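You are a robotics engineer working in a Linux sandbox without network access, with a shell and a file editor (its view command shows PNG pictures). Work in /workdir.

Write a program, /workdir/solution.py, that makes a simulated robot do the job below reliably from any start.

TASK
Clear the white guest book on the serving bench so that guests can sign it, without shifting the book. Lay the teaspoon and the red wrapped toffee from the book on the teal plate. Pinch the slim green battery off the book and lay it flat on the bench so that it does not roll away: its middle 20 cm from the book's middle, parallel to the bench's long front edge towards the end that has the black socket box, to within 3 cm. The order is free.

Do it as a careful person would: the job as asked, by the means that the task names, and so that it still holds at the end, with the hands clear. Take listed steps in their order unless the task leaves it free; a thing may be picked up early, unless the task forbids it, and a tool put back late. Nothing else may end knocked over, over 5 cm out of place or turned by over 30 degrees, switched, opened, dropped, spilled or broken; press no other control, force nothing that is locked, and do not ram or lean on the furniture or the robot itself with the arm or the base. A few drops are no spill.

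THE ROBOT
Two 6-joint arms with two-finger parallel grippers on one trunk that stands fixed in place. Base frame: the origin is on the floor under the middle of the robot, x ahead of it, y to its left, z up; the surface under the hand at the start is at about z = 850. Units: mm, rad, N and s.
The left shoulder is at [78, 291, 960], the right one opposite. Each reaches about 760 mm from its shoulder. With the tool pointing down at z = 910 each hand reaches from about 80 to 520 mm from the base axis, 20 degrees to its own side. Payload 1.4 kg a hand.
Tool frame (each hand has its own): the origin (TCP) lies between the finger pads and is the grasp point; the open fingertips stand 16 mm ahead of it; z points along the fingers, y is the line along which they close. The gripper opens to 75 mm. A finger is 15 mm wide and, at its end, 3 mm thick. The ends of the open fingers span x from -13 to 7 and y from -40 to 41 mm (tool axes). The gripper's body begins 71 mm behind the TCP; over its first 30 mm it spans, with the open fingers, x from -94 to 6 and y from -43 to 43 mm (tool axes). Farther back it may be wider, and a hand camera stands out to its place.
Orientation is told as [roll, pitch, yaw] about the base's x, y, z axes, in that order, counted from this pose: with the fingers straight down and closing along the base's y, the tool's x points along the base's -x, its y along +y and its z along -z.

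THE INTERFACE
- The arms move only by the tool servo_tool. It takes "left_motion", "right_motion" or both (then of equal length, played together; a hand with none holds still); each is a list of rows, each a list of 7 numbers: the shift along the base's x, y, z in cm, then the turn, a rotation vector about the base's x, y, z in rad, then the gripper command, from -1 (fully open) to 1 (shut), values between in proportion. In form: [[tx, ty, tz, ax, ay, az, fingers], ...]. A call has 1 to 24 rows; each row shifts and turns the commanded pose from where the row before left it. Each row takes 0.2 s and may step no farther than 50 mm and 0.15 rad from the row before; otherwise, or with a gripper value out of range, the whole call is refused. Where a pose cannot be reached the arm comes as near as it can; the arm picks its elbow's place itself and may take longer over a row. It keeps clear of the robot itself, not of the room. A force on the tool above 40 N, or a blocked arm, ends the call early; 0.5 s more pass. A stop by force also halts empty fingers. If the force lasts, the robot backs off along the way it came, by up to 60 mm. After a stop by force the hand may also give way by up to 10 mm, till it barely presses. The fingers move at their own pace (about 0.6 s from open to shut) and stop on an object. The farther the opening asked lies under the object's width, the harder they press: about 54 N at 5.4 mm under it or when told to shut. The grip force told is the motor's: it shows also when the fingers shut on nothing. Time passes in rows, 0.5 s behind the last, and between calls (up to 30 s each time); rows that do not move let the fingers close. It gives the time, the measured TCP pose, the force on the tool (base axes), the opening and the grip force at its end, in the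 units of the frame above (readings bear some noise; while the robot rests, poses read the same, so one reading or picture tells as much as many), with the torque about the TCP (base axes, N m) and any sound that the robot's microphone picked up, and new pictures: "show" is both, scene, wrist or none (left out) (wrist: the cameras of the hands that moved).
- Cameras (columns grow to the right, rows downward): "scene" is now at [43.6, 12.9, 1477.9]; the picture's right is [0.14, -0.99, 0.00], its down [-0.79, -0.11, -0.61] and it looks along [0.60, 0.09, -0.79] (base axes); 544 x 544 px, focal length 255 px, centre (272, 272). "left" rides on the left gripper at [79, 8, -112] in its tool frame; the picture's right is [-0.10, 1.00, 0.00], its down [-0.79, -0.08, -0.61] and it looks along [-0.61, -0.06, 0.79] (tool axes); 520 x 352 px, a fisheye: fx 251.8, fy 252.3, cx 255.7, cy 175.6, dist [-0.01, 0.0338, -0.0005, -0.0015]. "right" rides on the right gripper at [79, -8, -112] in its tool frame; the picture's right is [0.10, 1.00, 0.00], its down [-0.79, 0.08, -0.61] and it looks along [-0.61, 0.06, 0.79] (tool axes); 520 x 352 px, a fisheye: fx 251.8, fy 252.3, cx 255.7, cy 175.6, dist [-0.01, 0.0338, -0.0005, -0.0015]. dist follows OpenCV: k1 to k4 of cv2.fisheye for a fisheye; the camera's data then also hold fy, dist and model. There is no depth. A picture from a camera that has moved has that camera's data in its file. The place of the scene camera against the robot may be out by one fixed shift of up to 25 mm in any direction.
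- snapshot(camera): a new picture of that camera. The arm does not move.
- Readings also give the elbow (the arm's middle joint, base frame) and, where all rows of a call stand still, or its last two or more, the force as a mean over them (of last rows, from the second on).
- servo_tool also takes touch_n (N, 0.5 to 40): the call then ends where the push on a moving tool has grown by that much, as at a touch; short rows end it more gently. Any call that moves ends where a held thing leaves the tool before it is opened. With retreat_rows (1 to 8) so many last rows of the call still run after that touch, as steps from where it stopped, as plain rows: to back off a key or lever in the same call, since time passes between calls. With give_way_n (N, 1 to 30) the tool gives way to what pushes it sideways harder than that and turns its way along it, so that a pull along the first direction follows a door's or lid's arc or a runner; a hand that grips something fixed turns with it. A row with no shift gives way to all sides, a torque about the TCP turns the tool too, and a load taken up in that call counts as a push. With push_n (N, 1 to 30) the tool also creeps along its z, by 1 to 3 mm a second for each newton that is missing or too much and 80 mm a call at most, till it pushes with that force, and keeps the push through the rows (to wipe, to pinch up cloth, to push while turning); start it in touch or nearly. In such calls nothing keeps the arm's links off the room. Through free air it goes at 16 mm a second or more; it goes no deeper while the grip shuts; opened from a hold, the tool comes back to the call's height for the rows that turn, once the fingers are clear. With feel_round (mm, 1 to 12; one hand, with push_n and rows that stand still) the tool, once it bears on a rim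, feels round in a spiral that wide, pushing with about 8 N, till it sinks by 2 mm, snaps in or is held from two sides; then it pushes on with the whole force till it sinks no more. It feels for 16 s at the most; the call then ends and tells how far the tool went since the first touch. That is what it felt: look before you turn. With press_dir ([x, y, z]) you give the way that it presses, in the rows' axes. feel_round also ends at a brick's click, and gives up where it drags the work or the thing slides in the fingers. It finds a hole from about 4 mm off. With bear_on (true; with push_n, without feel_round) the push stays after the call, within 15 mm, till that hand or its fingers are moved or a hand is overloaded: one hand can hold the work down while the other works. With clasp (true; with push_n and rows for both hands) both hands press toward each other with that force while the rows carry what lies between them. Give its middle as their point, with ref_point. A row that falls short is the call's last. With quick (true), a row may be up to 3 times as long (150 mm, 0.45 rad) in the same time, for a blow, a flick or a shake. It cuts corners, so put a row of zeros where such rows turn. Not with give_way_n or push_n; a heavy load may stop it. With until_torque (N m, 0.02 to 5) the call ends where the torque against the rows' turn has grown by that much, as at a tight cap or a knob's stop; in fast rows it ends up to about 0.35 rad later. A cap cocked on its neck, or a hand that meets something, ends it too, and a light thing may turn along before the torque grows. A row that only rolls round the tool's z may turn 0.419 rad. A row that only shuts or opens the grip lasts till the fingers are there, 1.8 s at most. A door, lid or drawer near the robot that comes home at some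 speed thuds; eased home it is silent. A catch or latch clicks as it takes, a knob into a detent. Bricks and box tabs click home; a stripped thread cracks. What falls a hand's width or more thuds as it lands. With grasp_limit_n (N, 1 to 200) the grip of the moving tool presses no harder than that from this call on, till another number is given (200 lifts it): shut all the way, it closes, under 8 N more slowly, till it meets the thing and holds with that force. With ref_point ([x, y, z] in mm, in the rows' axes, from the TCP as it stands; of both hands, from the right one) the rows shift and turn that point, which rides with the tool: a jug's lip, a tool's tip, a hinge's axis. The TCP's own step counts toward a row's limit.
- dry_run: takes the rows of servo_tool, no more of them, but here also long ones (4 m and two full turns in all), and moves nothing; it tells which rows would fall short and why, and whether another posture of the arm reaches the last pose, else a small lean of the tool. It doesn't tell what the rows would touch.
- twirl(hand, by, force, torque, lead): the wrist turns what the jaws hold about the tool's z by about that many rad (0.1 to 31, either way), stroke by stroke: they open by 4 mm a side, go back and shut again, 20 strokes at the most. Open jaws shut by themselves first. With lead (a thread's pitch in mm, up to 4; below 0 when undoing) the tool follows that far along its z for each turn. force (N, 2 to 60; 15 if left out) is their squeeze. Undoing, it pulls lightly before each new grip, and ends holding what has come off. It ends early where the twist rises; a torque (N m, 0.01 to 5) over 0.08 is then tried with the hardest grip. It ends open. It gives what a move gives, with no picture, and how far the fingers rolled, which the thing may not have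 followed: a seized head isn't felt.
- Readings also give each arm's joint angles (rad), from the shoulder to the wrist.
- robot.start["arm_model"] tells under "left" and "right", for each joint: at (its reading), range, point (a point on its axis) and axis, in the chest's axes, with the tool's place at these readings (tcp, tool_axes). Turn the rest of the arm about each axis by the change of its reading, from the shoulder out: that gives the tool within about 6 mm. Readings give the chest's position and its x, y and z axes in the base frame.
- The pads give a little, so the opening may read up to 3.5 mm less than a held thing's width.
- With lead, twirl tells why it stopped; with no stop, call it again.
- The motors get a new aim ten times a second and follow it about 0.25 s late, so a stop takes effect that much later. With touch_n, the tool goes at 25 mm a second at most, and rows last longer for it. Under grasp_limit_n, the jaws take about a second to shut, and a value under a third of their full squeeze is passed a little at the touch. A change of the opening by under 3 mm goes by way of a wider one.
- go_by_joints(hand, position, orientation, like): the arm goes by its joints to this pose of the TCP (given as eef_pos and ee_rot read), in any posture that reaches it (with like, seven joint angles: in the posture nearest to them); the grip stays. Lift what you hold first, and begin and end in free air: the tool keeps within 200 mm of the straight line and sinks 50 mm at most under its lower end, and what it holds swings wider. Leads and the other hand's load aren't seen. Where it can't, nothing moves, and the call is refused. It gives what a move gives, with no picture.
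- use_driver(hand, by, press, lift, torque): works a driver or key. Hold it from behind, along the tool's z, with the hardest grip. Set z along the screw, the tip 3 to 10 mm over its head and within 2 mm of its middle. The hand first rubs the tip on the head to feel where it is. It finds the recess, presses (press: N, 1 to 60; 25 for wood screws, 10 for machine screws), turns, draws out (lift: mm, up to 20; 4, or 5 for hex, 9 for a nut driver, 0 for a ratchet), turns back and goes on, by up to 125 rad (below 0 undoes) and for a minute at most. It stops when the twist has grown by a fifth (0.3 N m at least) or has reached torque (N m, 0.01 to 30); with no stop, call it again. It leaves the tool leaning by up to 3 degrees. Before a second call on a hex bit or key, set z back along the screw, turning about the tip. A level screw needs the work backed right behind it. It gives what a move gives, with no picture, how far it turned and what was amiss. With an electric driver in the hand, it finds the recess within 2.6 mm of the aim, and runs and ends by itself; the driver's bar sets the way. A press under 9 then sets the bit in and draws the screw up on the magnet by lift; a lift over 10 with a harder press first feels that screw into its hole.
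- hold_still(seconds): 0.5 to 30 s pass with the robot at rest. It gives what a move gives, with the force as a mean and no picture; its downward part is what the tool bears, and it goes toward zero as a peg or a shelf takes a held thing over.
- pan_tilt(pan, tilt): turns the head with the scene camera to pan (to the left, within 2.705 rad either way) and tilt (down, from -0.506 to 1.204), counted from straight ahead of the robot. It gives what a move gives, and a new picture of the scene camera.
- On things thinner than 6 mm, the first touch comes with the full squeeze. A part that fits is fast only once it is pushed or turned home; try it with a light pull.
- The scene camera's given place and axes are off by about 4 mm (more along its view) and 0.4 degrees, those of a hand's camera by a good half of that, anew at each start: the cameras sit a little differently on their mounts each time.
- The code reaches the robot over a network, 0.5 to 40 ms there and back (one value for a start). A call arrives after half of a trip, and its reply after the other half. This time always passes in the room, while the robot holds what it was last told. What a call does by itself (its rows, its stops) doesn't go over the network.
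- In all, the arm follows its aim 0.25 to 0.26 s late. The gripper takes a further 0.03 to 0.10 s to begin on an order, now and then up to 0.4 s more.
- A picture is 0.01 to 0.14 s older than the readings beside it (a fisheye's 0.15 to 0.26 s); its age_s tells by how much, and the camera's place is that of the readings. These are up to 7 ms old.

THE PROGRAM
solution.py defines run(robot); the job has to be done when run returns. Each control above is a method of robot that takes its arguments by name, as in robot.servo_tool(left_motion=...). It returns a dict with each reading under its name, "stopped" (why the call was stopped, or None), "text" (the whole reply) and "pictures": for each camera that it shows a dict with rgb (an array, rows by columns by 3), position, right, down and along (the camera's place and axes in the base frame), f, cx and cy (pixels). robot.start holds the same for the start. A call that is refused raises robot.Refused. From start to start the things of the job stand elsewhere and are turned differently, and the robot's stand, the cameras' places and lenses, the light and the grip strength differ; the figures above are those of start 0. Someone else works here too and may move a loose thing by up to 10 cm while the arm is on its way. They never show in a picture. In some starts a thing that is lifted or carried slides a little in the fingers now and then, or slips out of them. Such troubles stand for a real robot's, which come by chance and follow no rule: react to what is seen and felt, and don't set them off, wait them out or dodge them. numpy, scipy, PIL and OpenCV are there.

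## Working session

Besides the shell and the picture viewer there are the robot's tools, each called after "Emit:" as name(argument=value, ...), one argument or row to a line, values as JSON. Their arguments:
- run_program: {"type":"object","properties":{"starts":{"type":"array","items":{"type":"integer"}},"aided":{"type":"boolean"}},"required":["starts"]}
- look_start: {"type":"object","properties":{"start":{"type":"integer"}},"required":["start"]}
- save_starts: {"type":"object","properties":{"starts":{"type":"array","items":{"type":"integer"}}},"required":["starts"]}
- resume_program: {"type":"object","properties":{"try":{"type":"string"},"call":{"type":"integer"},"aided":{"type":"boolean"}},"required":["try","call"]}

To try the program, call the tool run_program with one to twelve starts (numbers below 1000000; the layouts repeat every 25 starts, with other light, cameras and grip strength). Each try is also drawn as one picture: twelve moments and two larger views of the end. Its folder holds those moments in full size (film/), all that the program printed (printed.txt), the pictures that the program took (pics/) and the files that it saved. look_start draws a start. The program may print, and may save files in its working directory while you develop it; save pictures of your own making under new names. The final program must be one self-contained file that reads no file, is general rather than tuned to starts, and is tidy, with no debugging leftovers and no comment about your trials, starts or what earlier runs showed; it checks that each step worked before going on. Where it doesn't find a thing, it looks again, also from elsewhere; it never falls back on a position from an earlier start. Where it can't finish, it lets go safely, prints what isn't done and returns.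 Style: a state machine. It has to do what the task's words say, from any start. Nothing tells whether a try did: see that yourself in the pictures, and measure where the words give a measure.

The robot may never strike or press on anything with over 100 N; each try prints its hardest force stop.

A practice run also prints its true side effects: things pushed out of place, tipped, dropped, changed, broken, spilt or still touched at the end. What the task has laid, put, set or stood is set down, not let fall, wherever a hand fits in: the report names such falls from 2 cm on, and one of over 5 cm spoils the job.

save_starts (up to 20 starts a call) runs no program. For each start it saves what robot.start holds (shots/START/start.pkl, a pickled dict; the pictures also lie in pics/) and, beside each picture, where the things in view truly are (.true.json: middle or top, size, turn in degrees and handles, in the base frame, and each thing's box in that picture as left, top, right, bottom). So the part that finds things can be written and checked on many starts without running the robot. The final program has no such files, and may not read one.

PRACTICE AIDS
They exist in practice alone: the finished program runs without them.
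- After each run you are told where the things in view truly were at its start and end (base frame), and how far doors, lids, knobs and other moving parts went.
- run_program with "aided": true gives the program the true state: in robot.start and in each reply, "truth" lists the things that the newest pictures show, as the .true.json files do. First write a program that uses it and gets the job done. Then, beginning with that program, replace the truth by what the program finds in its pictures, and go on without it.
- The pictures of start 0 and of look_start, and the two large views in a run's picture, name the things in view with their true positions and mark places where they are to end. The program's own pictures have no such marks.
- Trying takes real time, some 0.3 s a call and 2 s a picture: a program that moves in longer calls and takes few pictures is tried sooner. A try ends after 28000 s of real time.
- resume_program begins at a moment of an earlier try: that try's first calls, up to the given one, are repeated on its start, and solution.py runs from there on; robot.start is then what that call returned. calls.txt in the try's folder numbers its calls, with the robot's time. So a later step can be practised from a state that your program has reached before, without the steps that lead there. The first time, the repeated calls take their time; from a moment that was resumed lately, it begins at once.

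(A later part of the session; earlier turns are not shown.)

```bash
cd /workdir; cat build.sh; wc -l src/*; cat src/a_head.py src/b_see.py
```

```text
#!/bin/bash
cd /workdir; cat src/a_head.py src/b_see.py src/c_arm.py src/d_plan.py src/e_job.py > solution.py
for f in "$@"; do cat src/$f.py >> solution.py; done
python3 -c "import solution" && wc -l solution.py
  154 src/a_head.py
  373 src/b_see.py
  201 src/c_arm.py
  151 src/d_plan.py
  249 src/e_job.py
   28 src/x_spoon.py
   20 src/x_sysid.py
   62 src/z_debug.py
 1238 total
"""Clear the guest book: teaspoon and toffee onto the plate, battery onto the bench.

The head camera maps the bench. Each hand camera then finds its own true pose from the
outlines of book and plate, which takes out the sag and play of the arm, and guides the
pinch. Things are carried low and set down by touch. Units: mm, rad, N.
"""
from dataclasses import dataclass, replace
from enum import Enum, auto

import cv2
import numpy as np
from scipy.ndimage import map_coordinates
from scipy.optimize import least_squares
from scipy.spatial.transform import Rotation

BENCH_Z = 850.0
BOOK_SIZE = np.array([155.0, 205.0])
BOOK_Z = BENCH_Z + 11
PLATE_RADIUS = 99.5
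PLATE_FLAT_RADIUS = 68.0
PLATE_FLOOR_Z = BENCH_Z + 6
PLATE_RIM_Z = BENCH_Z + 20
BATTERY_OFFSET = 200.0
SOCKET_SIDE = -1        # the socket box is fixed at the bench's right end, seen from its front

FULL_GAP = 75.0
TOOL_DOWN = np.diag([-1.0, 1.0, -1.0])
UP = np.array([0.0, 0.0, 1.0])
# Sections of a finger from its tip back: tool z, least and greatest tool x, thickness.
FINGER = np.array([[16.7, -8, 7, 2.7], [-13, -26, 6.5, 8.6], [-50, -52, 6.5, 22], [-66, -66, 6.5, 27]])


@dataclass(frozen=True, eq=False)
class Kind:
    """A thing as a row of stations: place along it, half width, middle height, half height."""
    name: str
    stations: np.ndarray
    coloured_from: int      # the first station of the part that has the thing's colour
    pinches: tuple          # places along it to pinch at, the best first
    least_gap: float        # the fingers read less than this when they hold nothing


SPOON = Kind("teaspoon", np.array([
    [-70, 2, 3, 1], [-66, 4.6, 2.5, 1], [-52, 4.7, 1.5, 1], [-19, 3, 7, 1], [12, 1.8, 12.5, 1],
    [22, 2, 12.5, 1], [26, 7, 11.5, 1], [35, 12.5, 11, 1], [46, 14.5, 10.5, 1], [58, 12, 10, 1],
    [66, 7, 10, 1], [70, 1, 10, 1]]), 0, (44, 10, 4, -2, -10, -19, -28), 1.2)
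TOFFEE = Kind("toffee", np.array([
    [-15, 5, 6, 4], [-10, 2.5, 6, 2], [-8, 7.5, 6, 6], [8, 7.5, 6, 6], [10, 2.5, 6, 2],
    [15, 5, 6, 4]]), 0, (0, -4, 4), 4.0)
BATTERY = Kind("battery", np.array([
    [-25, 7.2, 7.2, 7.2], [-11, 7.2, 7.2, 7.2], [25, 7.2, 7.2, 7.2]]), 1,
    (0, -6, 6, -12, 12, -18, 18), 6.0)
KINDS = (BATTERY, SPOON, TOFFEE)


def heading(angle):
    return np.array([np.cos(angle), np.sin(angle)])


def turn2(angle):
    return np.array([[np.cos(angle), -np.sin(angle)], [np.sin(angle), np.cos(angle)]])


def wrap(angle, period=2 * np.pi):
    return (angle + period / 2) % period - period / 2


def rotation(vector):
    return cv2.Rodrigues(np.asarray(vector, float))[0]


def rotation_vector(matrix):
    return Rotation.from_matrix(matrix).as_rotvec()


def tool_axes(tilt, yaw):
    """Fingers closing level, leaning forward by tilt in the direction yaw."""
    return rotation(yaw * UP) @ rotation([0, -tilt, 0]) @ TOOL_DOWN


def at_height(xy, z):
    xy = np.asarray(xy, float)
    return np.concatenate([xy, np.broadcast_to(z, xy.shape[:-1])[..., None]], -1)


def ramp(value, low, high):
    return np.clip((value - low) / (high - low), 0, 1)


def distance(a, b):
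    return np.linalg.norm(np.subtract(a, b), axis=-1)


@dataclass
class Thing:
    kind: Kind
    xy: np.ndarray
    yaw: float
    z: float                # the height of what it lies on
    roll: float = 0.0       # how far it has rolled to its left from lying flat at xy

    def point(self, along):
        return self.xy + np.multiply.outer(along, heading(self.yaw))


class Layout:
    """What is known of the bench top."""

    def __init__(self, book, book_yaw, plate):
        self.book, self.book_yaw, self.plate = book, book_yaw, plate
        self.edge_yaw = None        # the direction square to the front edge, into the bench
        self.edge_offset = None
        self.things = {}

    def outside_book(self, xy):
        """How far the points lie outside the book's outline; below 0 inside."""
        return (np.abs((xy - self.book) @ turn2(self.book_yaw)) - BOOK_SIZE / 2).max(-1)

    def behind_edge(self, xy):
        return xy @ heading(self.edge_yaw) - self.edge_offset

    def surface(self, xy):
        """The height of bench, book or plate at the points."""
        radius = distance(xy, self.plate)
        dish = np.interp(radius, [PLATE_FLAT_RADIUS, PLATE_RADIUS], [PLATE_FLOOR_Z, PLATE_RIM_Z])
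        rest = np.where(self.outside_book(xy) < 0, BOOK_Z, BENCH_Z)
        return np.where(radius < PLATE_RADIUS, dish, rest)

    def top(self, xy, leave_out):
        """The height of whatever stands at the points, but for the thing of one kind."""
        height = self.surface(xy)
        for thing in self.things.values():
            if thing.kind is not leave_out:
                along, wide, middle, high = thing.kind.stations.T
                local = (xy - thing.xy) @ turn2(thing.yaw)
                s = local[..., 0]
                inside = np.abs(local[..., 1]) < np.interp(s, along, wide, -1, -1)
                tall = thing.z + np.interp(s, along, middle + high)
                height = np.where(inside, np.maximum(height, tall), height)
        return height

    def battery_goal(self):
        return self.book + BATTERY_OFFSET * heading(self.edge_yaw + SOCKET_SIDE * np.pi / 2)

    def in_place(self, kind):
        thing = self.things.get(kind)
        if thing is None:
            return False
        if kind is BATTERY:
            return distance(thing.xy, self.battery_goal()) < 20
        ends = thing.point(kind.stations[[0, -1], 0])
        return distance(ends, self.plate).max() < PLATE_RADIUS - 5


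# ---------------------------------------------------------------- seeing

class View:
    """A picture whose camera pose can be corrected by a shift and a turn about a pivot."""

    def __init__(self, picture, pivot=None):
        self.picture = picture
        self.rgb = picture["rgb"].astype(np.float32)
        self.read_origin = np.array(picture["position"], float)
        self.read_axes = np.array([picture[k] for k in ("right", "down", "along")], float).T
        self.pivot = self.read_origin.copy() if pivot is None else pivot
        self.clear = np.ones(self.rgb.shape[:2], np.float32)
        self.correct(np.zeros(6))

    def correct(self, error):
        turn = rotation(error[3:6])
        self.origin = self.pivot + error[:3] + turn @ (self.read_origin - self.pivot)
        self.axes = turn @ self.read_axes

    def pixels(self, in_camera):
        pic = self.picture
        x, y, z = np.moveaxis(in_camera, -1, 0)
        if pic.get("model") == "fisheye":
            radius = np.hypot(x, y) + 1e-9
            angle = np.minimum(np.arctan2(radius, z), 1.5)
            scale = angle * np.polyval([*pic["dist"][::-1], 1], angle ** 2) / radius
        else:
            scale = 1 / np.maximum(z, 1e-3)
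        return np.stack([pic["cx"] - 0.5 + pic["f"] * scale * x,
                         pic["cy"] - 0.5 + pic.get("fy", pic["f"]) * scale * y], -1)

    def project(self, points):
        return self.pixels((points - self.origin) @ self.axes)


class HandView(View):
    """A hand camera's picture, with the gripper masked out."""

    def __init__(self, picture, tcp, tool, gap, mount, mount_axes):
        super().__init__(picture, tcp)
        self.gap, self.mount, self.mount_axes = gap, mount, mount_axes
        self.read_origin, self.read_axes = tcp + tool @ mount, tool @ mount_axes
        self.correct(np.zeros(6))
        rows, columns = np.indices(self.clear.shape)
        hidden = np.hypot(columns - picture["cx"], rows - picture["cy"]) > 1.04 * picture["f"]
        hidden = (hidden | (rows > picture["cy"] + 0.25 * picture["f"])).astype(np.uint8)
        for side in (-1, 1):
            fill_sections(hidden, self.tool_pixels(self.finger(side)))
        self.clear = 1 - cv2.dilate(hidden, np.ones((9, 9), np.uint8)).astype(np.float32)

    def tool_pixels(self, points, shift=0):
        return self.pixels((points - self.mount - shift) @ self.mount_axes)

    def finger(self, side):
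        return np.array([[[x, side * (self.gap / 2 + y), z] for x in (far, near) for y in (0, thick)]
                         for z, far, near, thick in FINGER])

    def fitted_mount(self):
        """Where the camera truly sits on the hand, told by the fingertips' outlines, or None."""
        points, tangents, insides = [], [], []
        for side in (-1, 1):
            (far, _, inner, outer), (_, _, _, outer_back) = self.finger(side)[:2]
            for first, last, parts in ((inner, far, np.linspace(0.15, 0.4, 3)),
                                       (outer, outer_back, np.linspace(0.1, 0.7, 8)),
                                       (inner, outer, [0.4, 0.5, 0.6])):
                points += [first + part * (last - first) for part in parts]
                tangents += [(last - first) / distance(last, first)] * len(parts)
                insides += [(inner + outer_back) / 2] * len(parts)
        points, tangents, insides = map(np.array, (points, tangents, insides))
        darkness, shift = -np.log(self.rgb.mean(2) + 60), np.zeros(3)
        for reach in (6, 3, 2):
            pixels = self.tool_pixels(points, shift)
            outward = image_normals(self.tool_pixels(points + tangents, shift) - pixels,
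                                    pixels - self.tool_pixels(insides, shift))
            found, drop = find_edges(darkness, pixels, outward, reach)

            def misses(shift):
                return ((self.tool_pixels(points, shift) - found) * outward).sum(1)

            shift = least_squares(lambda shift: np.r_[softened(misses(shift)[drop > 0.2] / (reach / 5)),
                                                      shift / 2], shift).x
        agrees = (drop > 0.2) & (np.abs(misses(shift)) < 1)
        return self.mount + shift if agrees.reshape(2, -1).mean(1).min() > 0.8 else None


def image_normals(tangents, outward):
    normals = tangents[:, ::-1] * [1, -1] / (distance(tangents, 0)[:, None] + 1e-9)
    return normals * np.sign((normals * outward).sum(1))[:, None]


def find_edges(image, pixels, outward, reach):
    """Where the image drops most along each normal, and by how much; 0 where it is hidden."""
    steps = np.arange(-reach - 1.5, reach + 1.51, 0.25)
    samples = pixels[:, None] + steps[:, None] * outward[:, None]
    profile = map_coordinates(image, samples.T[::-1], order=1, cval=np.nan).T
    drop = np.nan_to_num(profile[:, :-12] - profile[:, 12:])
    near_peak = np.abs(np.arange(drop.shape[1]) - drop.argmax(1)[:, None]) <= 6
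    weight = np.maximum(drop - 0.7 * drop.max(1, keepdims=True), 0) * near_peak + 1e-9
    found = pixels + ((weight @ steps[6:-6]) / weight.sum(1))[:, None] * outward
    return found, drop.max(1) * np.isfinite(profile[:, np.abs(steps) <= 3.5]).all(1)


def softened(misses):
    """Residuals in which outliers count little."""
    return np.sign(misses) * np.sqrt(np.log1p(misses ** 2))


def fill_sections(image, sections):
    """Draws the body spanned by each pair of neighbouring sections, given in pixels."""
    fixed = np.round(np.clip(sections, -4000, 4000) * 16).astype(np.int32)
    for first, second in zip(fixed, fixed[1:]):
        cv2.fillConvexPoly(image, cv2.convexHull(np.vstack([first, second])), 1, cv2.LINE_8, 4)


class TopView:
    """A picture redrawn as seen from straight above, on a level plane."""

    def __init__(self, view, middle, half_size, z, step):
        self.view, self.z, self.step = view, z, step
        self.corner = np.subtract(middle, half_size)
        counts = (2 * np.broadcast_to(half_size, 2) / step).astype(int) + 1
        self.xy = self.corner + step * np.stack(np.meshgrid(*map(np.arange, counts)), -1)
        pixels = view.project(at_height(self.xy, z)).astype(np.float32)
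        self.rgb = cv2.remap(view.rgb, pixels, None, cv2.INTER_LINEAR)
        self.clear = (cv2.remap(view.clear, pixels, None, cv2.INTER_LINEAR) > 0.99).astype(np.float32)

    def cells(self, points):
        """Where points of any height show in the top."""
        rays = points - self.view.origin
        hits = self.view.origin + rays * (self.z - self.view.origin[2]) / np.minimum(rays[..., 2:], -1)
        return (hits[..., :2] - self.corner) / self.step

    def whiteness(self):
        red, green, blue = np.moveaxis(self.rgb + 5, -1, 0)
        return (ramp(blue / red, 0.68, 0.85) * ramp(green / red, 1.4, 1.25)
                * ramp(np.minimum(red, green), 55, 90))

    def tealness(self):
        red, green, blue = np.moveaxis(self.rgb + 5, -1, 0)
        return ramp(np.minimum(green, blue) / red, 1.25, 1.5) * ramp(green, 35, 60)

    def likeness(self, kind):
        """From 0 to 1, how far each cell stands out from its ground in a thing's colour."""
        red, green, blue = np.moveaxis(self.rgb, -1, 0)
        if kind is TOFFEE:
            return self.standing_out((red - green) / (red + green + 10), 0.55)
        if kind is BATTERY:
            other = np.maximum(red, blue)
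            return self.standing_out((green - other) / (green + other + 10), 0.2)
        bright = self.rgb.max(2)
        ground = -self.ground(-bright)
        dark = np.clip((ground - bright) / (0.7 * ground + 10), 0, 1)
        greyness = (red - green) / (red + green + 10)
        on_teal = self.ground(greyness)
        grey = ramp(on_teal, -0.15, -0.25) * np.clip((on_teal - greyness) / (0.75 * on_teal - 1e-3), 0, 1)
        coloured = np.maximum(ramp(greyness, 0.1, 0.5) * self.likeness(TOFFEE), self.likeness(BATTERY))
        return np.maximum(dark, grey) * ramp(coloured, 0.6, 0.35)

    def ground(self, feature):
        size = int(42 / self.step) | 1
        kernel = np.ones((size, size), np.uint8)
        smooth = cv2.blur(feature, (3, 3))
        lowest = cv2.erode(np.where(self.clear > 0, smooth, np.float32(1e3)), kernel)
        return np.minimum(cv2.dilate(np.where(lowest < 1e3, lowest, np.float32(-255)), kernel), 1)

    def standing_out(self, feature, pure):
        ground = self.ground(feature)
        return np.clip((feature - ground) / np.maximum(pure - ground, 0.6 * pure), 0, 1)

    def search(self, likeness, outline, yaws, rim, allowed=None):
        """The best place and yaw for a flat shape, filled and with an empty rim round it."""
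        reach = int((np.abs(outline).max() * 1.3 + rim) / self.step)
        evidence = (likeness - 0.3) * self.clear
        rim_kernel = cv2.getStructuringElement(cv2.MORPH_ELLIPSE, (2 * int(rim / self.step) + 1,) * 2)
        best = (-np.inf, None, None)
        for yaw in yaws:
            shape = np.zeros((2 * reach + 1,) * 2, np.uint8)
            fill_sections(shape, outline @ turn2(yaw).T / self.step + reach)
            around = cv2.dilate(shape, rim_kernel) - shape
            stamp = (shape / shape.sum() - around / around.sum()).astype(np.float32)
            score = cv2.filter2D(evidence, -1, stamp, borderType=cv2.BORDER_CONSTANT)
            if allowed is not None:
                score[~allowed] = -1
            _, peak, _, (column, row) = cv2.minMaxLoc(score)
            if peak > best[0]:
                best = (peak, self.xy[row, column].copy(), yaw)
        return best


BOOK_OUTLINE = np.array([[[-1, -1], [-1, 1]], [[1, -1], [1, 1]]]) * BOOK_SIZE / 2
CIRCLE = heading(np.linspace(0, 2 * np.pi, 72, endpoint=False)).T
PLATE_OUTLINE = PLATE_RADIUS * CIRCLE.reshape(2, -1, 2)


def landmark_edges(origin, book, book_yaw, plate):
    """Points on the outlines of book and plate as seen from origin, and their outward normals."""
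    normals = np.repeat([[1, 0], [0, 1], [-1, 0], [0, -1]], 24, axis=0)
    spread = np.tile(np.linspace(-0.92, 0.92, 24), 4)[:, None]
    points = book + ((normals + spread * normals[:, ::-1]) * BOOK_SIZE / 2) @ turn2(book_yaw).T
    normals = normals @ turn2(book_yaw).T
    side_shows = ((origin[:2] - points) * normals).sum(1) > 0
    return (np.vstack([at_height(points, np.where(side_shows, BENCH_Z, BOOK_Z)),
                       at_height(plate + PLATE_RADIUS * CIRCLE, PLATE_RIM_Z - 1)]),
            at_height(np.vstack([normals, CIRCLE]), 0))


def align(view, guess, spread):
    """Fits the outlines of book and plate to a picture.

    The unknowns are the camera's error (6), the book's place and yaw (3) and the plate's
    place (2), each held to its guess within its spread. Returns them, and on how many
    points of the book's outline and of the plate's the picture agrees.
    """
    blueness = np.where(view.clear > 0, view.rgb[..., 2] - view.rgb[..., 0], np.nan)

    def edges(state):
        view.correct(state)
        return landmark_edges(view.origin, state[6:8], state[8], state[9:])

    state = guess
    for reach in (14, 8, 4, 3) if isinstance(view, HandView) else (5, 3):
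        points, normals = edges(state)
        pixels = view.project(points)
        outward = image_normals(view.project(points + np.cross(UP, normals)) - pixels,
                                view.project(points + normals) - pixels)
        found, drop = find_edges(blueness, pixels, outward, reach)
        good = drop > 12

        def misses(change):
            points, _ = edges(guess + change * spread)
            return ((view.project(points) - found) * outward).sum(1)

        def residuals(change):
            return np.r_[softened(misses(change)[good] / max(0.6, reach / 6)), 0.7 * change]

        change = least_squares(residuals, (state - guess) / spread, max_nfev=25).x
        state = guess + change * spread
    agrees = good & (np.abs(misses(change)) < 1.3)
    return state, agrees[:-len(CIRCLE)].sum(), agrees[-len(CIRCLE):].sum()


def body_sections(thing):
    along, wide, middle, high = thing.kind.stations[thing.kind.coloured_from:].T
    ring = CIRCLE[::6] * np.c_[wide, high][:, None] + np.c_[0 * middle, middle][:, None]
    across, height = np.moveaxis(ring @ turn2(thing.roll), -1, 0)
    return at_height(thing.point(along)[:, None] + np.multiply.outer(across, heading(thing.yaw + np.pi / 2)),
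                     thing.z + height)


def fit_thing(view, guess):
    """Moves a thing's model until it covers its image. Returns it with a score from 0 to 1."""
    kind = guess.kind
    length = kind.stations[-1, 0]
    top = TopView(view, guess.xy, length + 45, guess.z + 6, 0.5 if isinstance(view, HandView) else 1.0)
    likeness = top.likeness(kind)
    evidence = (likeness - 0.42) * top.clear

    def placed(offset):
        return Thing(kind, guess.xy + turn2(guess.yaw) @ offset[:2], guess.yaw + offset[2] / length,
                     guess.z, guess.roll + offset[3] / 10)

    def covered(thing):
        mask = np.zeros(evidence.shape, np.uint8)
        fill_sections(mask, top.cells(body_sections(thing)))
        return mask

    def merit(offset, image):
        mask = covered(placed(offset))
        return cv2.mean(image, mask)[0] * cv2.countNonZero(mask)

    offset = np.zeros(4)
    moves = np.array([[1, 0, 0, 0], [0, 1, 0, 0], [0, 0, 1, 0], [0, 0.6, 0.6, 0], [0, 0.6, -0.6, 0],
                      [0, -0.64, -0.62, 1]])[:6 if kind is SPOON and isinstance(view, HandView) else 5]
    for stride in (4, 2, 1, 0.5, 0.25):
        image = cv2.GaussianBlur(evidence, (0, 0), max(stride, 0.5) / top.step)
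        best = merit(offset, image)
        for _ in range(6):
            trials = offset + stride * np.vstack([moves, -moves])
            merits = [merit(trial, image) for trial in trials]
            if max(merits) <= best:
                break
            best, offset = max(merits), trials[np.argmax(merits)]
    thing = placed(offset)
    mask = covered(thing)
    around = cv2.dilate(mask, np.ones((2 * int(7 / top.step) + 1,) * 2, np.uint8)) - mask
    shown, shown_around = mask * top.clear > 0, around * top.clear > 0
    if shown.sum() < 0.4 * mask.sum() + 1 or not shown_around.any():
        return thing, 0.0
    if kind is BATTERY and not isinstance(view, HandView):
        thing = point_cap_backward(top, thing, np.median(top.rgb[shown_around], axis=0))
    return thing, likeness[shown].mean() - likeness[shown_around].mean()


def point_cap_backward(top, battery, ground_colour):
    """The green part alone doesn't tell at which end the silver cap is: looks at both."""
    cap_end, green_start, green_end = BATTERY.stations[:, 0]
    flipped = Thing(BATTERY, battery.point(green_start + green_end), battery.yaw + np.pi, battery.z)

    def contrast(thing):
        cap = at_height(thing.point(np.linspace(cap_end + 1, green_start - 4, 8)), thing.z + 10)
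        cells = top.cells(cap).astype(np.float32)[None]
        colours = cv2.remap(top.rgb, cells, None, cv2.INTER_LINEAR)[0]
        shown = cv2.remap(top.clear, cells, None, cv2.INTER_NEAREST)[0]
        return (distance(colours, ground_colour) * shown).mean()

    return max((battery, flipped), key=contrast)


def find_thing(view, layout, kind, middle, half_size):
    """Looks for a thing on the bench top within a window. Returns it or None."""
    top = TopView(view, middle, half_size, BOOK_Z + 4, 2.0)
    along, wide = kind.stations[kind.coloured_from:, :2].T
    outline = np.stack([np.c_[along, -wide], np.c_[along, wide]], 1)
    yaws = np.linspace(0, 2 * np.pi, 60, endpoint=False) if kind is SPOON else np.arange(12) * np.pi / 12
    lies_on = np.maximum(top.whiteness(), top.tealness())
    lies_on = np.maximum(lies_on, (top.rgb[..., 0] > top.rgb[..., 2] + 15) & (top.rgb[..., 1] > 45))
    shown = cv2.blur(top.clear, (25, 25))
    allowed = (cv2.blur(lies_on * top.clear, (25, 25)) > 0.55 * shown) & (layout.behind_edge(top.xy) > 0)
    score, xy, yaw = top.search(top.likeness(kind), outline, yaws, 8, allowed)
    if score < 0.12:
        return None
    if kind is not SPOON and kind in layout.things:
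        known = layout.things[kind]
        if abs(wrap(yaw - known.yaw)) > np.pi / 2:
            xy, yaw = xy + (along[0] + along[-1]) * heading(yaw), yaw + np.pi
    thing = Thing(kind, xy, yaw, BOOK_Z)
    for _ in range(2):
        thing.z = float(layout.surface(thing.xy))
        thing, score = fit_thing(view, thing)
        if abs(layout.surface(thing.xy) - thing.z) < 1.5:
            break
    thing.score = score
    return thing if score > (0.38 if isinstance(view, HandView) else 0.17) else None


def find_front_edge(view, layout):
    """The bench's front edge is the long, straight step from dark to bright before the book."""
    depths, spread = np.arange(-330.0, -BOOK_SIZE[0] / 2 - 8), np.linspace(-330, 330, 67)
    grid = np.stack(np.meshgrid(depths, spread, indexing="ij"), -1)
    best = (15, None, None)
    for yaw in np.radians(np.arange(-30, 30.1, 0.5)):
        pixels = view.project(at_height(layout.book + grid @ turn2(yaw).T, BENCH_Z)).astype(np.float32)
        strip = cv2.remap(view.rgb, pixels, None, cv2.INTER_LINEAR)[..., 1]
        rise = np.minimum(strip[6:] - strip[:-6], 90).mean(1)
        if rise.max() > best[0]:
            best = (rise.max(), yaw, layout.book @ heading(yaw) + depths[rise.argmax() + 3])
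    return best[1:]


def map_bench(picture):
    """Finds book, plate, front edge and things in a head picture. Returns a Layout or None."""
    view = View(picture)
    top = TopView(view, (520, 0), (300, 600), BOOK_Z, 3.0)
    book_score, book, yaw = top.search(top.whiteness(), BOOK_OUTLINE, np.radians(np.arange(-90, 90, 5)), 15)
    plate_score, plate, _ = top.search(top.tealness(), PLATE_OUTLINE, [0], 15)
    if min(book_score, plate_score) < 0.4:
        return None
    spread = np.array([0.01, 0.01, 12, 0.004, 0.004, 0.0001, 20, 20, 0.2, 20, 20])
    state, on_book, on_plate = align(view, np.r_[np.zeros(6), book, yaw, plate], spread)
    if on_book < 55 or on_plate < 40:
        return None
    layout = Layout(state[6:8], state[8], state[9:])
    layout.edge_yaw, layout.edge_offset = find_front_edge(view, layout)
    if layout.edge_yaw is None:
        return None
    middle = layout.book + (130 - layout.behind_edge(layout.book)) * heading(layout.edge_yaw)
    for kind in KINDS:
        thing = find_thing(view, layout, kind, middle, (210, 470))
        if thing:
            layout.things[kind] = thing
    return layout
```

```bash
cd /workdir; cat src/c_arm.py src/d_plan.py
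```

```text
# ---------------------------------------------------------------- moving

class Interrupted(Exception):
    """A move was cut short, or can't be made."""


class Arm:
    """One arm. Poses are true ones, in the frame of the layout: the read pose plus its error."""

    FRICTION_LAG = np.array([3.0, 12.0, 9.0, 6.5, 5.0, 4.0]) * 1e-3
    ELBOW, LEAST_ELBOW_BEND = 2, 0.5

    def __init__(self, robot, side):
        self.robot, self.side = robot, side
        model, chest = robot.start["arm_model"][side], np.array(robot.start["chest position"])
        self.real = np.linalg.norm(model["axis"], axis=1) > 0.5
        self.model_angles, self.limits, axes, points = (
            np.array(model[key], float)[self.real] for key in ("at", "range", "axis", "point"))
        self.joint_axes, self.joint_points = axes / distance(axes, 0)[:, None], points + chest
        self.model_tcp = model["tcp"] + chest
        self.model_tool = Rotation.from_matrix(np.array(model["tool_axes"]).T).as_matrix()
        self.shoulder = self.joint_points[0, :2]
        self.reply = robot.start
        self.error = np.zeros(6)        # true pose less read pose: a shift and a turn about the TCP
        self.error_known = False
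        camera, (tcp, tool) = View(robot.start["pictures"][side]), self.read_pose
        self.mount, self.mount_axes = tool.T @ (camera.origin - tcp), tool.T @ camera.axes
        self.fitted_mounts = []
        self.lead = np.zeros(6)         # how far each joint's command is ahead of the joint
        self.opening = FULL_GAP
        self.parked = False

    def forward(self, angles):
        """The TCP, the tool's axes and the Jacobian at these joint angles."""
        turn, shift, axes, points = np.eye(3), np.zeros(3), [], []
        for axis, point, change in zip(self.joint_axes, self.joint_points, angles - self.model_angles):
            axes.append(turn @ axis)
            points.append(turn @ point + shift)
            turn = turn @ rotation(axis * change)
            shift = points[-1] - turn @ point
        tcp = turn @ self.model_tcp + shift
        return tcp, turn @ self.model_tool, np.c_[np.cross(axes, tcp - points), axes].T

    def inverse(self, tcp, tool, angles):
        """The joint angles for a read pose, starting from the given ones, or None."""
        weights = np.repeat([1.0, 200.0], 3)
        lowest, highest = self.limits.T.copy()
        lowest[self.ELBOW] = 0.28
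        for _ in range(20):
            at, axes, jacobian = self.forward(angles)
            miss = weights * np.r_[tcp - at, rotation_vector(tool @ axes.T)]
            if np.abs(miss).max() < 0.02:
                return angles
            jacobian = weights[:, None] * jacobian
            step = np.linalg.solve(jacobian.T @ jacobian + 20 * np.eye(6), jacobian.T @ miss)
            angles = np.clip(angles + step / max(1, np.abs(step).max() / 0.5), lowest, highest)
        return None

    def as_read(self, tcp, tool):
        return tcp - self.error[:3], rotation(-self.error[3:]) @ tool

    def reaches(self, tcp, tool):
        """Whether the pose can be taken with some room left in every joint."""
        angles = self.inverse(*self.as_read(tcp, tool), self.model_angles)
        return (angles is not None and angles[self.ELBOW] > self.LEAST_ELBOW_BEND
                and np.abs(angles[:, None] - self.limits).min() > 0.06)

    def reading(self, name):
        return self.reply[f"{self.side}_{name}"]

    @property
    def gap(self):
        return self.reading("finger_gap")

    @property
    def read_pose(self):
        turn = Rotation.from_euler("xyz", self.reading("ee_rot")).as_matrix()
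        return np.array(self.reading("eef_pos"), float), turn @ TOOL_DOWN

    @property
    def tcp(self):
        return self.read_pose[0] + self.error[:3]

    @property
    def tool(self):
        return rotation(self.error[3:]) @ self.read_pose[1]

    @property
    def angles(self):
        read = np.array(self.reading("joint angles"))[self.real]
        exact = self.inverse(*self.read_pose, read)
        return read if exact is None else exact

    def play(self, steps, **options):
        """Sends steps of the commanded pose (mm, rad), cut to the sizes that a call takes."""
        rows = []
        for step in np.array(steps, float):
            parts = int(max(distance(step[:3], 0) / 45, distance(step[3:], 0) / 0.14)) + 1
            row = [*(step[:3] / parts / 10), *(step[3:] / parts), 1 - 2 * self.opening / FULL_GAP]
            rows += [[float(value) for value in row]] * parts
        for first in range(0, len(rows), 24):
            self.reply = self.robot.servo_tool(**{f"{self.side}_motion": rows[first:first + 24]}, **options)
            self.parked = False
            if self.reply["stopped"]:
                self.lead = np.zeros(6)
                raise Interrupted(self.reply["stopped"])

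    def follow(self, path):
        """Leads the joints along a path, each ahead of its aim by the lag that friction gives."""
        poses = [self.forward(path[0] + self.lead)]
        for before, angles in zip(path, path[1:]):
            self.lead = np.clip(self.lead + 6 * (angles - before), -self.FRICTION_LAG, self.FRICTION_LAG)
            poses.append(self.forward(angles + self.lead))
        self.play([np.r_[b[0] - a[0], rotation_vector(b[1] @ a[1].T)] for a, b in zip(poses, poses[1:])])
        self.lead = self.lead + 0.6 * (path[-1] - self.angles)

    def move(self, tcp, tool, pace=20.0):
        """Goes straight to a pose, easing in and out, at a mean pace in mm a row."""
        start, start_tool = self.read_pose
        goal, goal_tool = self.as_read(tcp, tool)
        turn = rotation_vector(goal_tool @ start_tool.T)
        count = int(max(distance(goal, start) / pace, distance(turn, 0) / 0.07)) + 1
        path = [self.angles]
        for part in 0.5 - 0.5 * np.cos(np.pi * np.arange(1, count + 1) / count):
            angles = self.inverse(start + part * (goal - start), rotation(part * turn) @ start_tool, path[-1])
            if angles is not None:
                path.append(angles)
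        if angles is None:
            raise Interrupted("the pose is out of reach")
        self.follow(path)

    def shift(self, step):
        """Shifts the commanded pose without turning it, which the joints follow most evenly."""
        before = self.angles
        self.play([[*step, 0, 0, 0]])
        commanded = np.linalg.solve(self.forward(before)[2], [*step, 0, 0, 0])
        self.lead = np.clip(self.lead + commanded - (self.angles - before),
                            -2 * self.FRICTION_LAG, 2 * self.FRICTION_LAG)

    def creep(self, tcp, within):
        """Closes in on a point in small shifts, sinking only while above it. Returns if it got there."""
        for _ in range(16):
            miss = tcp - self.tcp
            if np.all(np.abs(miss) < within):
                return True
            step = 0.65 * miss
            step[2] = max(step[2], -6 if distance(miss[:2], 0) < 3 else -2)
            self.shift(step)
        return False

    def rise_to(self, z, pace=8.0):
        """Goes straight up, as far towards z as the arm reaches."""
        tcp, tool = self.tcp, self.tool
        for height in np.arange(z, tcp[2] + 3, -8.0):
            goal = at_height(tcp[:2], height)
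            if self.inverse(*self.as_read(goal, tool), self.angles) is not None:
                self.move(goal, tool, pace)
                return

    def touch_down(self, expected_z):
        """Sinks in small steps till the hand stops following, then takes the pressure off."""
        step, heights = 2.0, [self.tcp[2]]
        while heights[-1] > expected_z - 12:
            self.shift(-step * UP)
            heights.append(self.tcp[2])
            behind = step * np.arange(len(heights)) + heights
            pressed = behind[-1] - behind[-6:].min()
            stalled = len(heights) > 2 and heights[-3] - heights[-1] < 0.5 * step
            if stalled and (heights[-1] < expected_z + 2.5 or pressed > 8):
                self.shift(pressed * UP)
                return True
        return False

    def set_fingers(self, opening, rows=2, **options):
        self.opening = float(np.clip(opening, 0, FULL_GAP))
        self.play(np.zeros((rows, 6)), **options)

    def park(self):
        """Lifts the hand off the bench and draws it aside, out of the head camera's view."""
        if self.parked:
            return
        self.rise_to(BOOK_Z + 75)
        tcp, outward = self.tcp, np.sign(self.shoulder[1])
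        if tcp[2] < BOOK_Z + 120:
            inward = 70 * (self.shoulder - tcp[:2]) / distance(self.shoulder, tcp[:2])
            self.move(at_height(tcp[:2] + inward, BOOK_Z + 110), self.tool)
        self.opening = FULL_GAP
        self.move(np.array([290, 450 * outward, 1010.0]), tool_axes(0.2, 0.3 * outward), 26)
        self.parked = True

    def view(self):
        """A new picture from the hand, with the camera's mount checked against the fingertips."""
        self.play(np.zeros((1, 6)), show="wrist")
        seen = (self.reply["pictures"][self.side], *self.read_pose, self.gap)
        fitted = HandView(*seen, self.mount, self.mount_axes).fitted_mount() if self.gap > 24 else None
        if fitted is not None:
            self.fitted_mounts.append(fitted)
        mount = np.median(self.fitted_mounts, axis=0) if self.fitted_mounts else self.mount
        return HandView(*seen, mount, self.mount_axes)


# ---------------------------------------------------------------- planning

PAD = np.array([0.0, 0.0, 9.5])     # the middle of what the pads cover of a low thing, in the tool
CAMERA = np.array([79.0, 0.0, -112.0])
TIP_CLEARANCE = 2.8
LOOK_HEIGHT, READY_HEIGHT = 48.0, 22.0
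TILTS = np.radians([25, 29, 33, 37, 41, 44, 47, 50])


@dataclass
class Grip:
    """A way to pinch a thing: where along it, the hand's yaw against it, opening and tilt."""
    along: float
    aside: float
    yaw: float
    opening: float
    tilt: float = 0.0

    def pose(self, thing):
        tool = tool_axes(self.tilt, thing.yaw + self.yaw)
        point = thing.point(self.along) + self.aside * heading(thing.yaw + np.pi / 2)
        tip_drop = -(tool @ [FINGER[0, 2], 0, FINGER[0, 0]])[2]
        return at_height(point - (tool @ PAD)[:2], thing.z + TIP_CLEARANCE + tip_drop), tool


@dataclass
class Transfer:
    arm: Arm
    grip: Grip
    goal: Thing
    goal_tilt: float
    cost: float


def crowding(layout, thing, grip):
    """How near the fingers come to anything else while they sink and close: 0 is free, 1 a hit."""
    point = thing.point(grip.along) + grip.aside * heading(thing.yaw + np.pi / 2)
    for margin, verdict in ((0, 1.0), (2, 0.5), (4, 0.2), (8, 0.05)):
        ahead = np.linspace(-9 - margin, 9 + margin, 9)
        aside = np.linspace(-1, 1, 41) * (grip.opening / 2 + 4 + margin)
        swept = point + np.stack(np.meshgrid(ahead, aside), -1) @ turn2(thing.yaw + grip.yaw).T
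        if layout.top(swept, thing.kind).max() > thing.z + 4:
            return verdict
    return 0.0


def grips(layout, thing):
    """The least crowded grip for each yaw of the hand, with its cost, the best first."""
    kind, options = thing.kind, []
    along, wide = kind.stations[:, :2].T
    slants = (0,) if kind is SPOON else (0, -0.25, 0.25)
    for slant in slants:
        choices = [(rank + (22 - spare) / 4, Grip(place, 0, slant, 2 * np.interp(place, along, wide) + spare))
                   for rank, place in enumerate(kind.pinches) for spare in (22, 15, 9)]
        options.append([(cost + 30 * abs(slant), grip) for cost, grip in choices])
    if kind is not SPOON:
        options.append([(15 + abs(aside), Grip(0, aside, np.pi / 2, 2 * along[-1] + 16))
                        for aside in (0, -3, 3, -6, 6)])
    best = [min(((cost + 100 * crowding(layout, thing, grip), grip) for cost, grip in choices),
                key=lambda option: option[0]) for choices in options]
    both_ways = [(cost, replace(grip, yaw=grip.yaw + flip)) for cost, grip in best for flip in (0, np.pi)]
    return sorted(both_ways, key=lambda option: option[0])


def workable(layout, arm, thing, grip):
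    """Whether the arm reaches the grip and the way down to it, with its camera clear."""
    tcp, tool = grip.pose(thing)
    camera = tcp + tool @ CAMERA
    under_camera = layout.top(camera[:2] + 22 * CIRCLE[::6], thing.kind).max()
    return (camera[2] - 24 > under_camera
            and arm.reaches(tcp + (LOOK_HEIGHT - 10) * UP, tool) and arm.reaches(tcp, tool))


def elbow_room(layout, thing):
    """The least distance from a thing's middle line to that of any other."""
    def line(some):
        return some.point(np.linspace(*some.kind.stations[[0, -1], 0], 15))
    return min([distance(line(thing)[:, None], line(other)).min()
                for other in layout.things.values() if other.kind is not thing.kind], default=np.inf)


def final_places(layout, kind, yaw):
    """Where the thing may end, lying at this yaw, with a cost each."""
    if kind is BATTERY:
        spots = layout.battery_goal() + np.vstack([[0, 0], 12 * CIRCLE[::12]])
        places = [Thing(kind, spot, yaw, BENCH_Z) for spot in spots]
        return [(distance(place.xy, spots[0]) / 4, place) for place in places
                if elbow_room(layout, place) > 22 and layout.surface(place.xy) == BENCH_Z]
    aside = heading(yaw + np.pi / 2)
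    if kind is SPOON:
        spots = [(abs(shift) / 5, layout.plate + shift * aside) for shift in (0, -15, 15, -30, 30)]
    else:
        spots = [(0, layout.plate + 46 * way) for way in CIRCLE[::6]] + [(2, layout.plate)]
    places = [(cost, Thing(kind, spot, yaw, PLATE_FLOOR_Z)) for cost, spot in spots]
    return [(cost + max(0, 44 - elbow_room(layout, place)) / 2, place) for cost, place in places
            if elbow_room(layout, place) > 26]


def relay_places(layout, thing, yaw):
    """Level, free places before the robot where the other hand can take the thing over."""
    places = []
    for spot in np.mgrid[380:620:20, -120:140:20].reshape(2, -1).T.astype(float):
        place = Thing(thing.kind, spot, yaw, float(layout.surface(spot)))
        ends = place.point(thing.kind.stations[[0, -1], 0] * 0.8)
        around = np.vstack([ends, spot + 30 * CIRCLE[::6]])
        if (np.all(layout.surface(around) == place.z) and layout.behind_edge(around).min() > 30
                and elbow_room(layout, place) > 35 and distance(spot, thing.xy) > 40):
            places.append((40 + (spot[0] + abs(spot[1])) / 20, place))
    return places


def plan_goal(layout, arm, thing, grip, relay):
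    """The best place and tilt to set the thing down at with this grip, with its cost, or None."""
    tilt = min(grip.tilt, max(TILTS[3], grip.tilt - 0.2)) if thing.kind is TOFFEE else grip.tilt
    target = layout.battery_goal() if thing.kind is BATTERY else layout.plate
    outward = np.arctan2(*(target - arm.shoulder)[::-1])
    square = layout.edge_yaw if thing.kind is BATTERY else outward
    options = []
    for extra, yaw in ((0, thing.yaw), (3, square - grip.yaw)):
        places = relay_places(layout, thing, yaw) if relay else final_places(layout, thing.kind, yaw)
        twist = abs(wrap(yaw + grip.yaw - square))
        options += [(cost + extra + 6 * twist ** 2 + distance(place.xy, thing.xy) / 100, place)
                    for cost, place in places]
    for cost, place in sorted(options, key=lambda option: option[0])[:6]:
        if workable(layout, arm, place, replace(grip, tilt=tilt)):
            return place, tilt, cost
    return None


def plan_transfer(layout, arms, thing):
    """Chooses arm, grip and goal for a thing: straight to its place if possible. Or None."""
    options = [option for option in grips(layout, thing) if option[0] < 100]
    for relay in (False, True):
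        best = None
        for arm in arms:
            outward = np.arctan2(*(thing.xy - arm.shoulder)[::-1])
            for cost, grip in options:
                twist = abs(wrap(thing.yaw + grip.yaw - outward))
                for tilt in TILTS if twist < 2.0 else ():
                    so_far = cost + 3 * twist + 25 * (tilt - TILTS[0])
                    if best and so_far > best.cost:
                        break
                    tilted = replace(grip, tilt=tilt)
                    goal = workable(layout, arm, thing, tilted) and plan_goal(layout, arm, thing, tilted, relay)
                    if goal and (not best or so_far + goal[2] < best.cost):
                        best = Transfer(arm, tilted, goal[0], goal[1], so_far + goal[2])
        if best:
            return best
    return None
```

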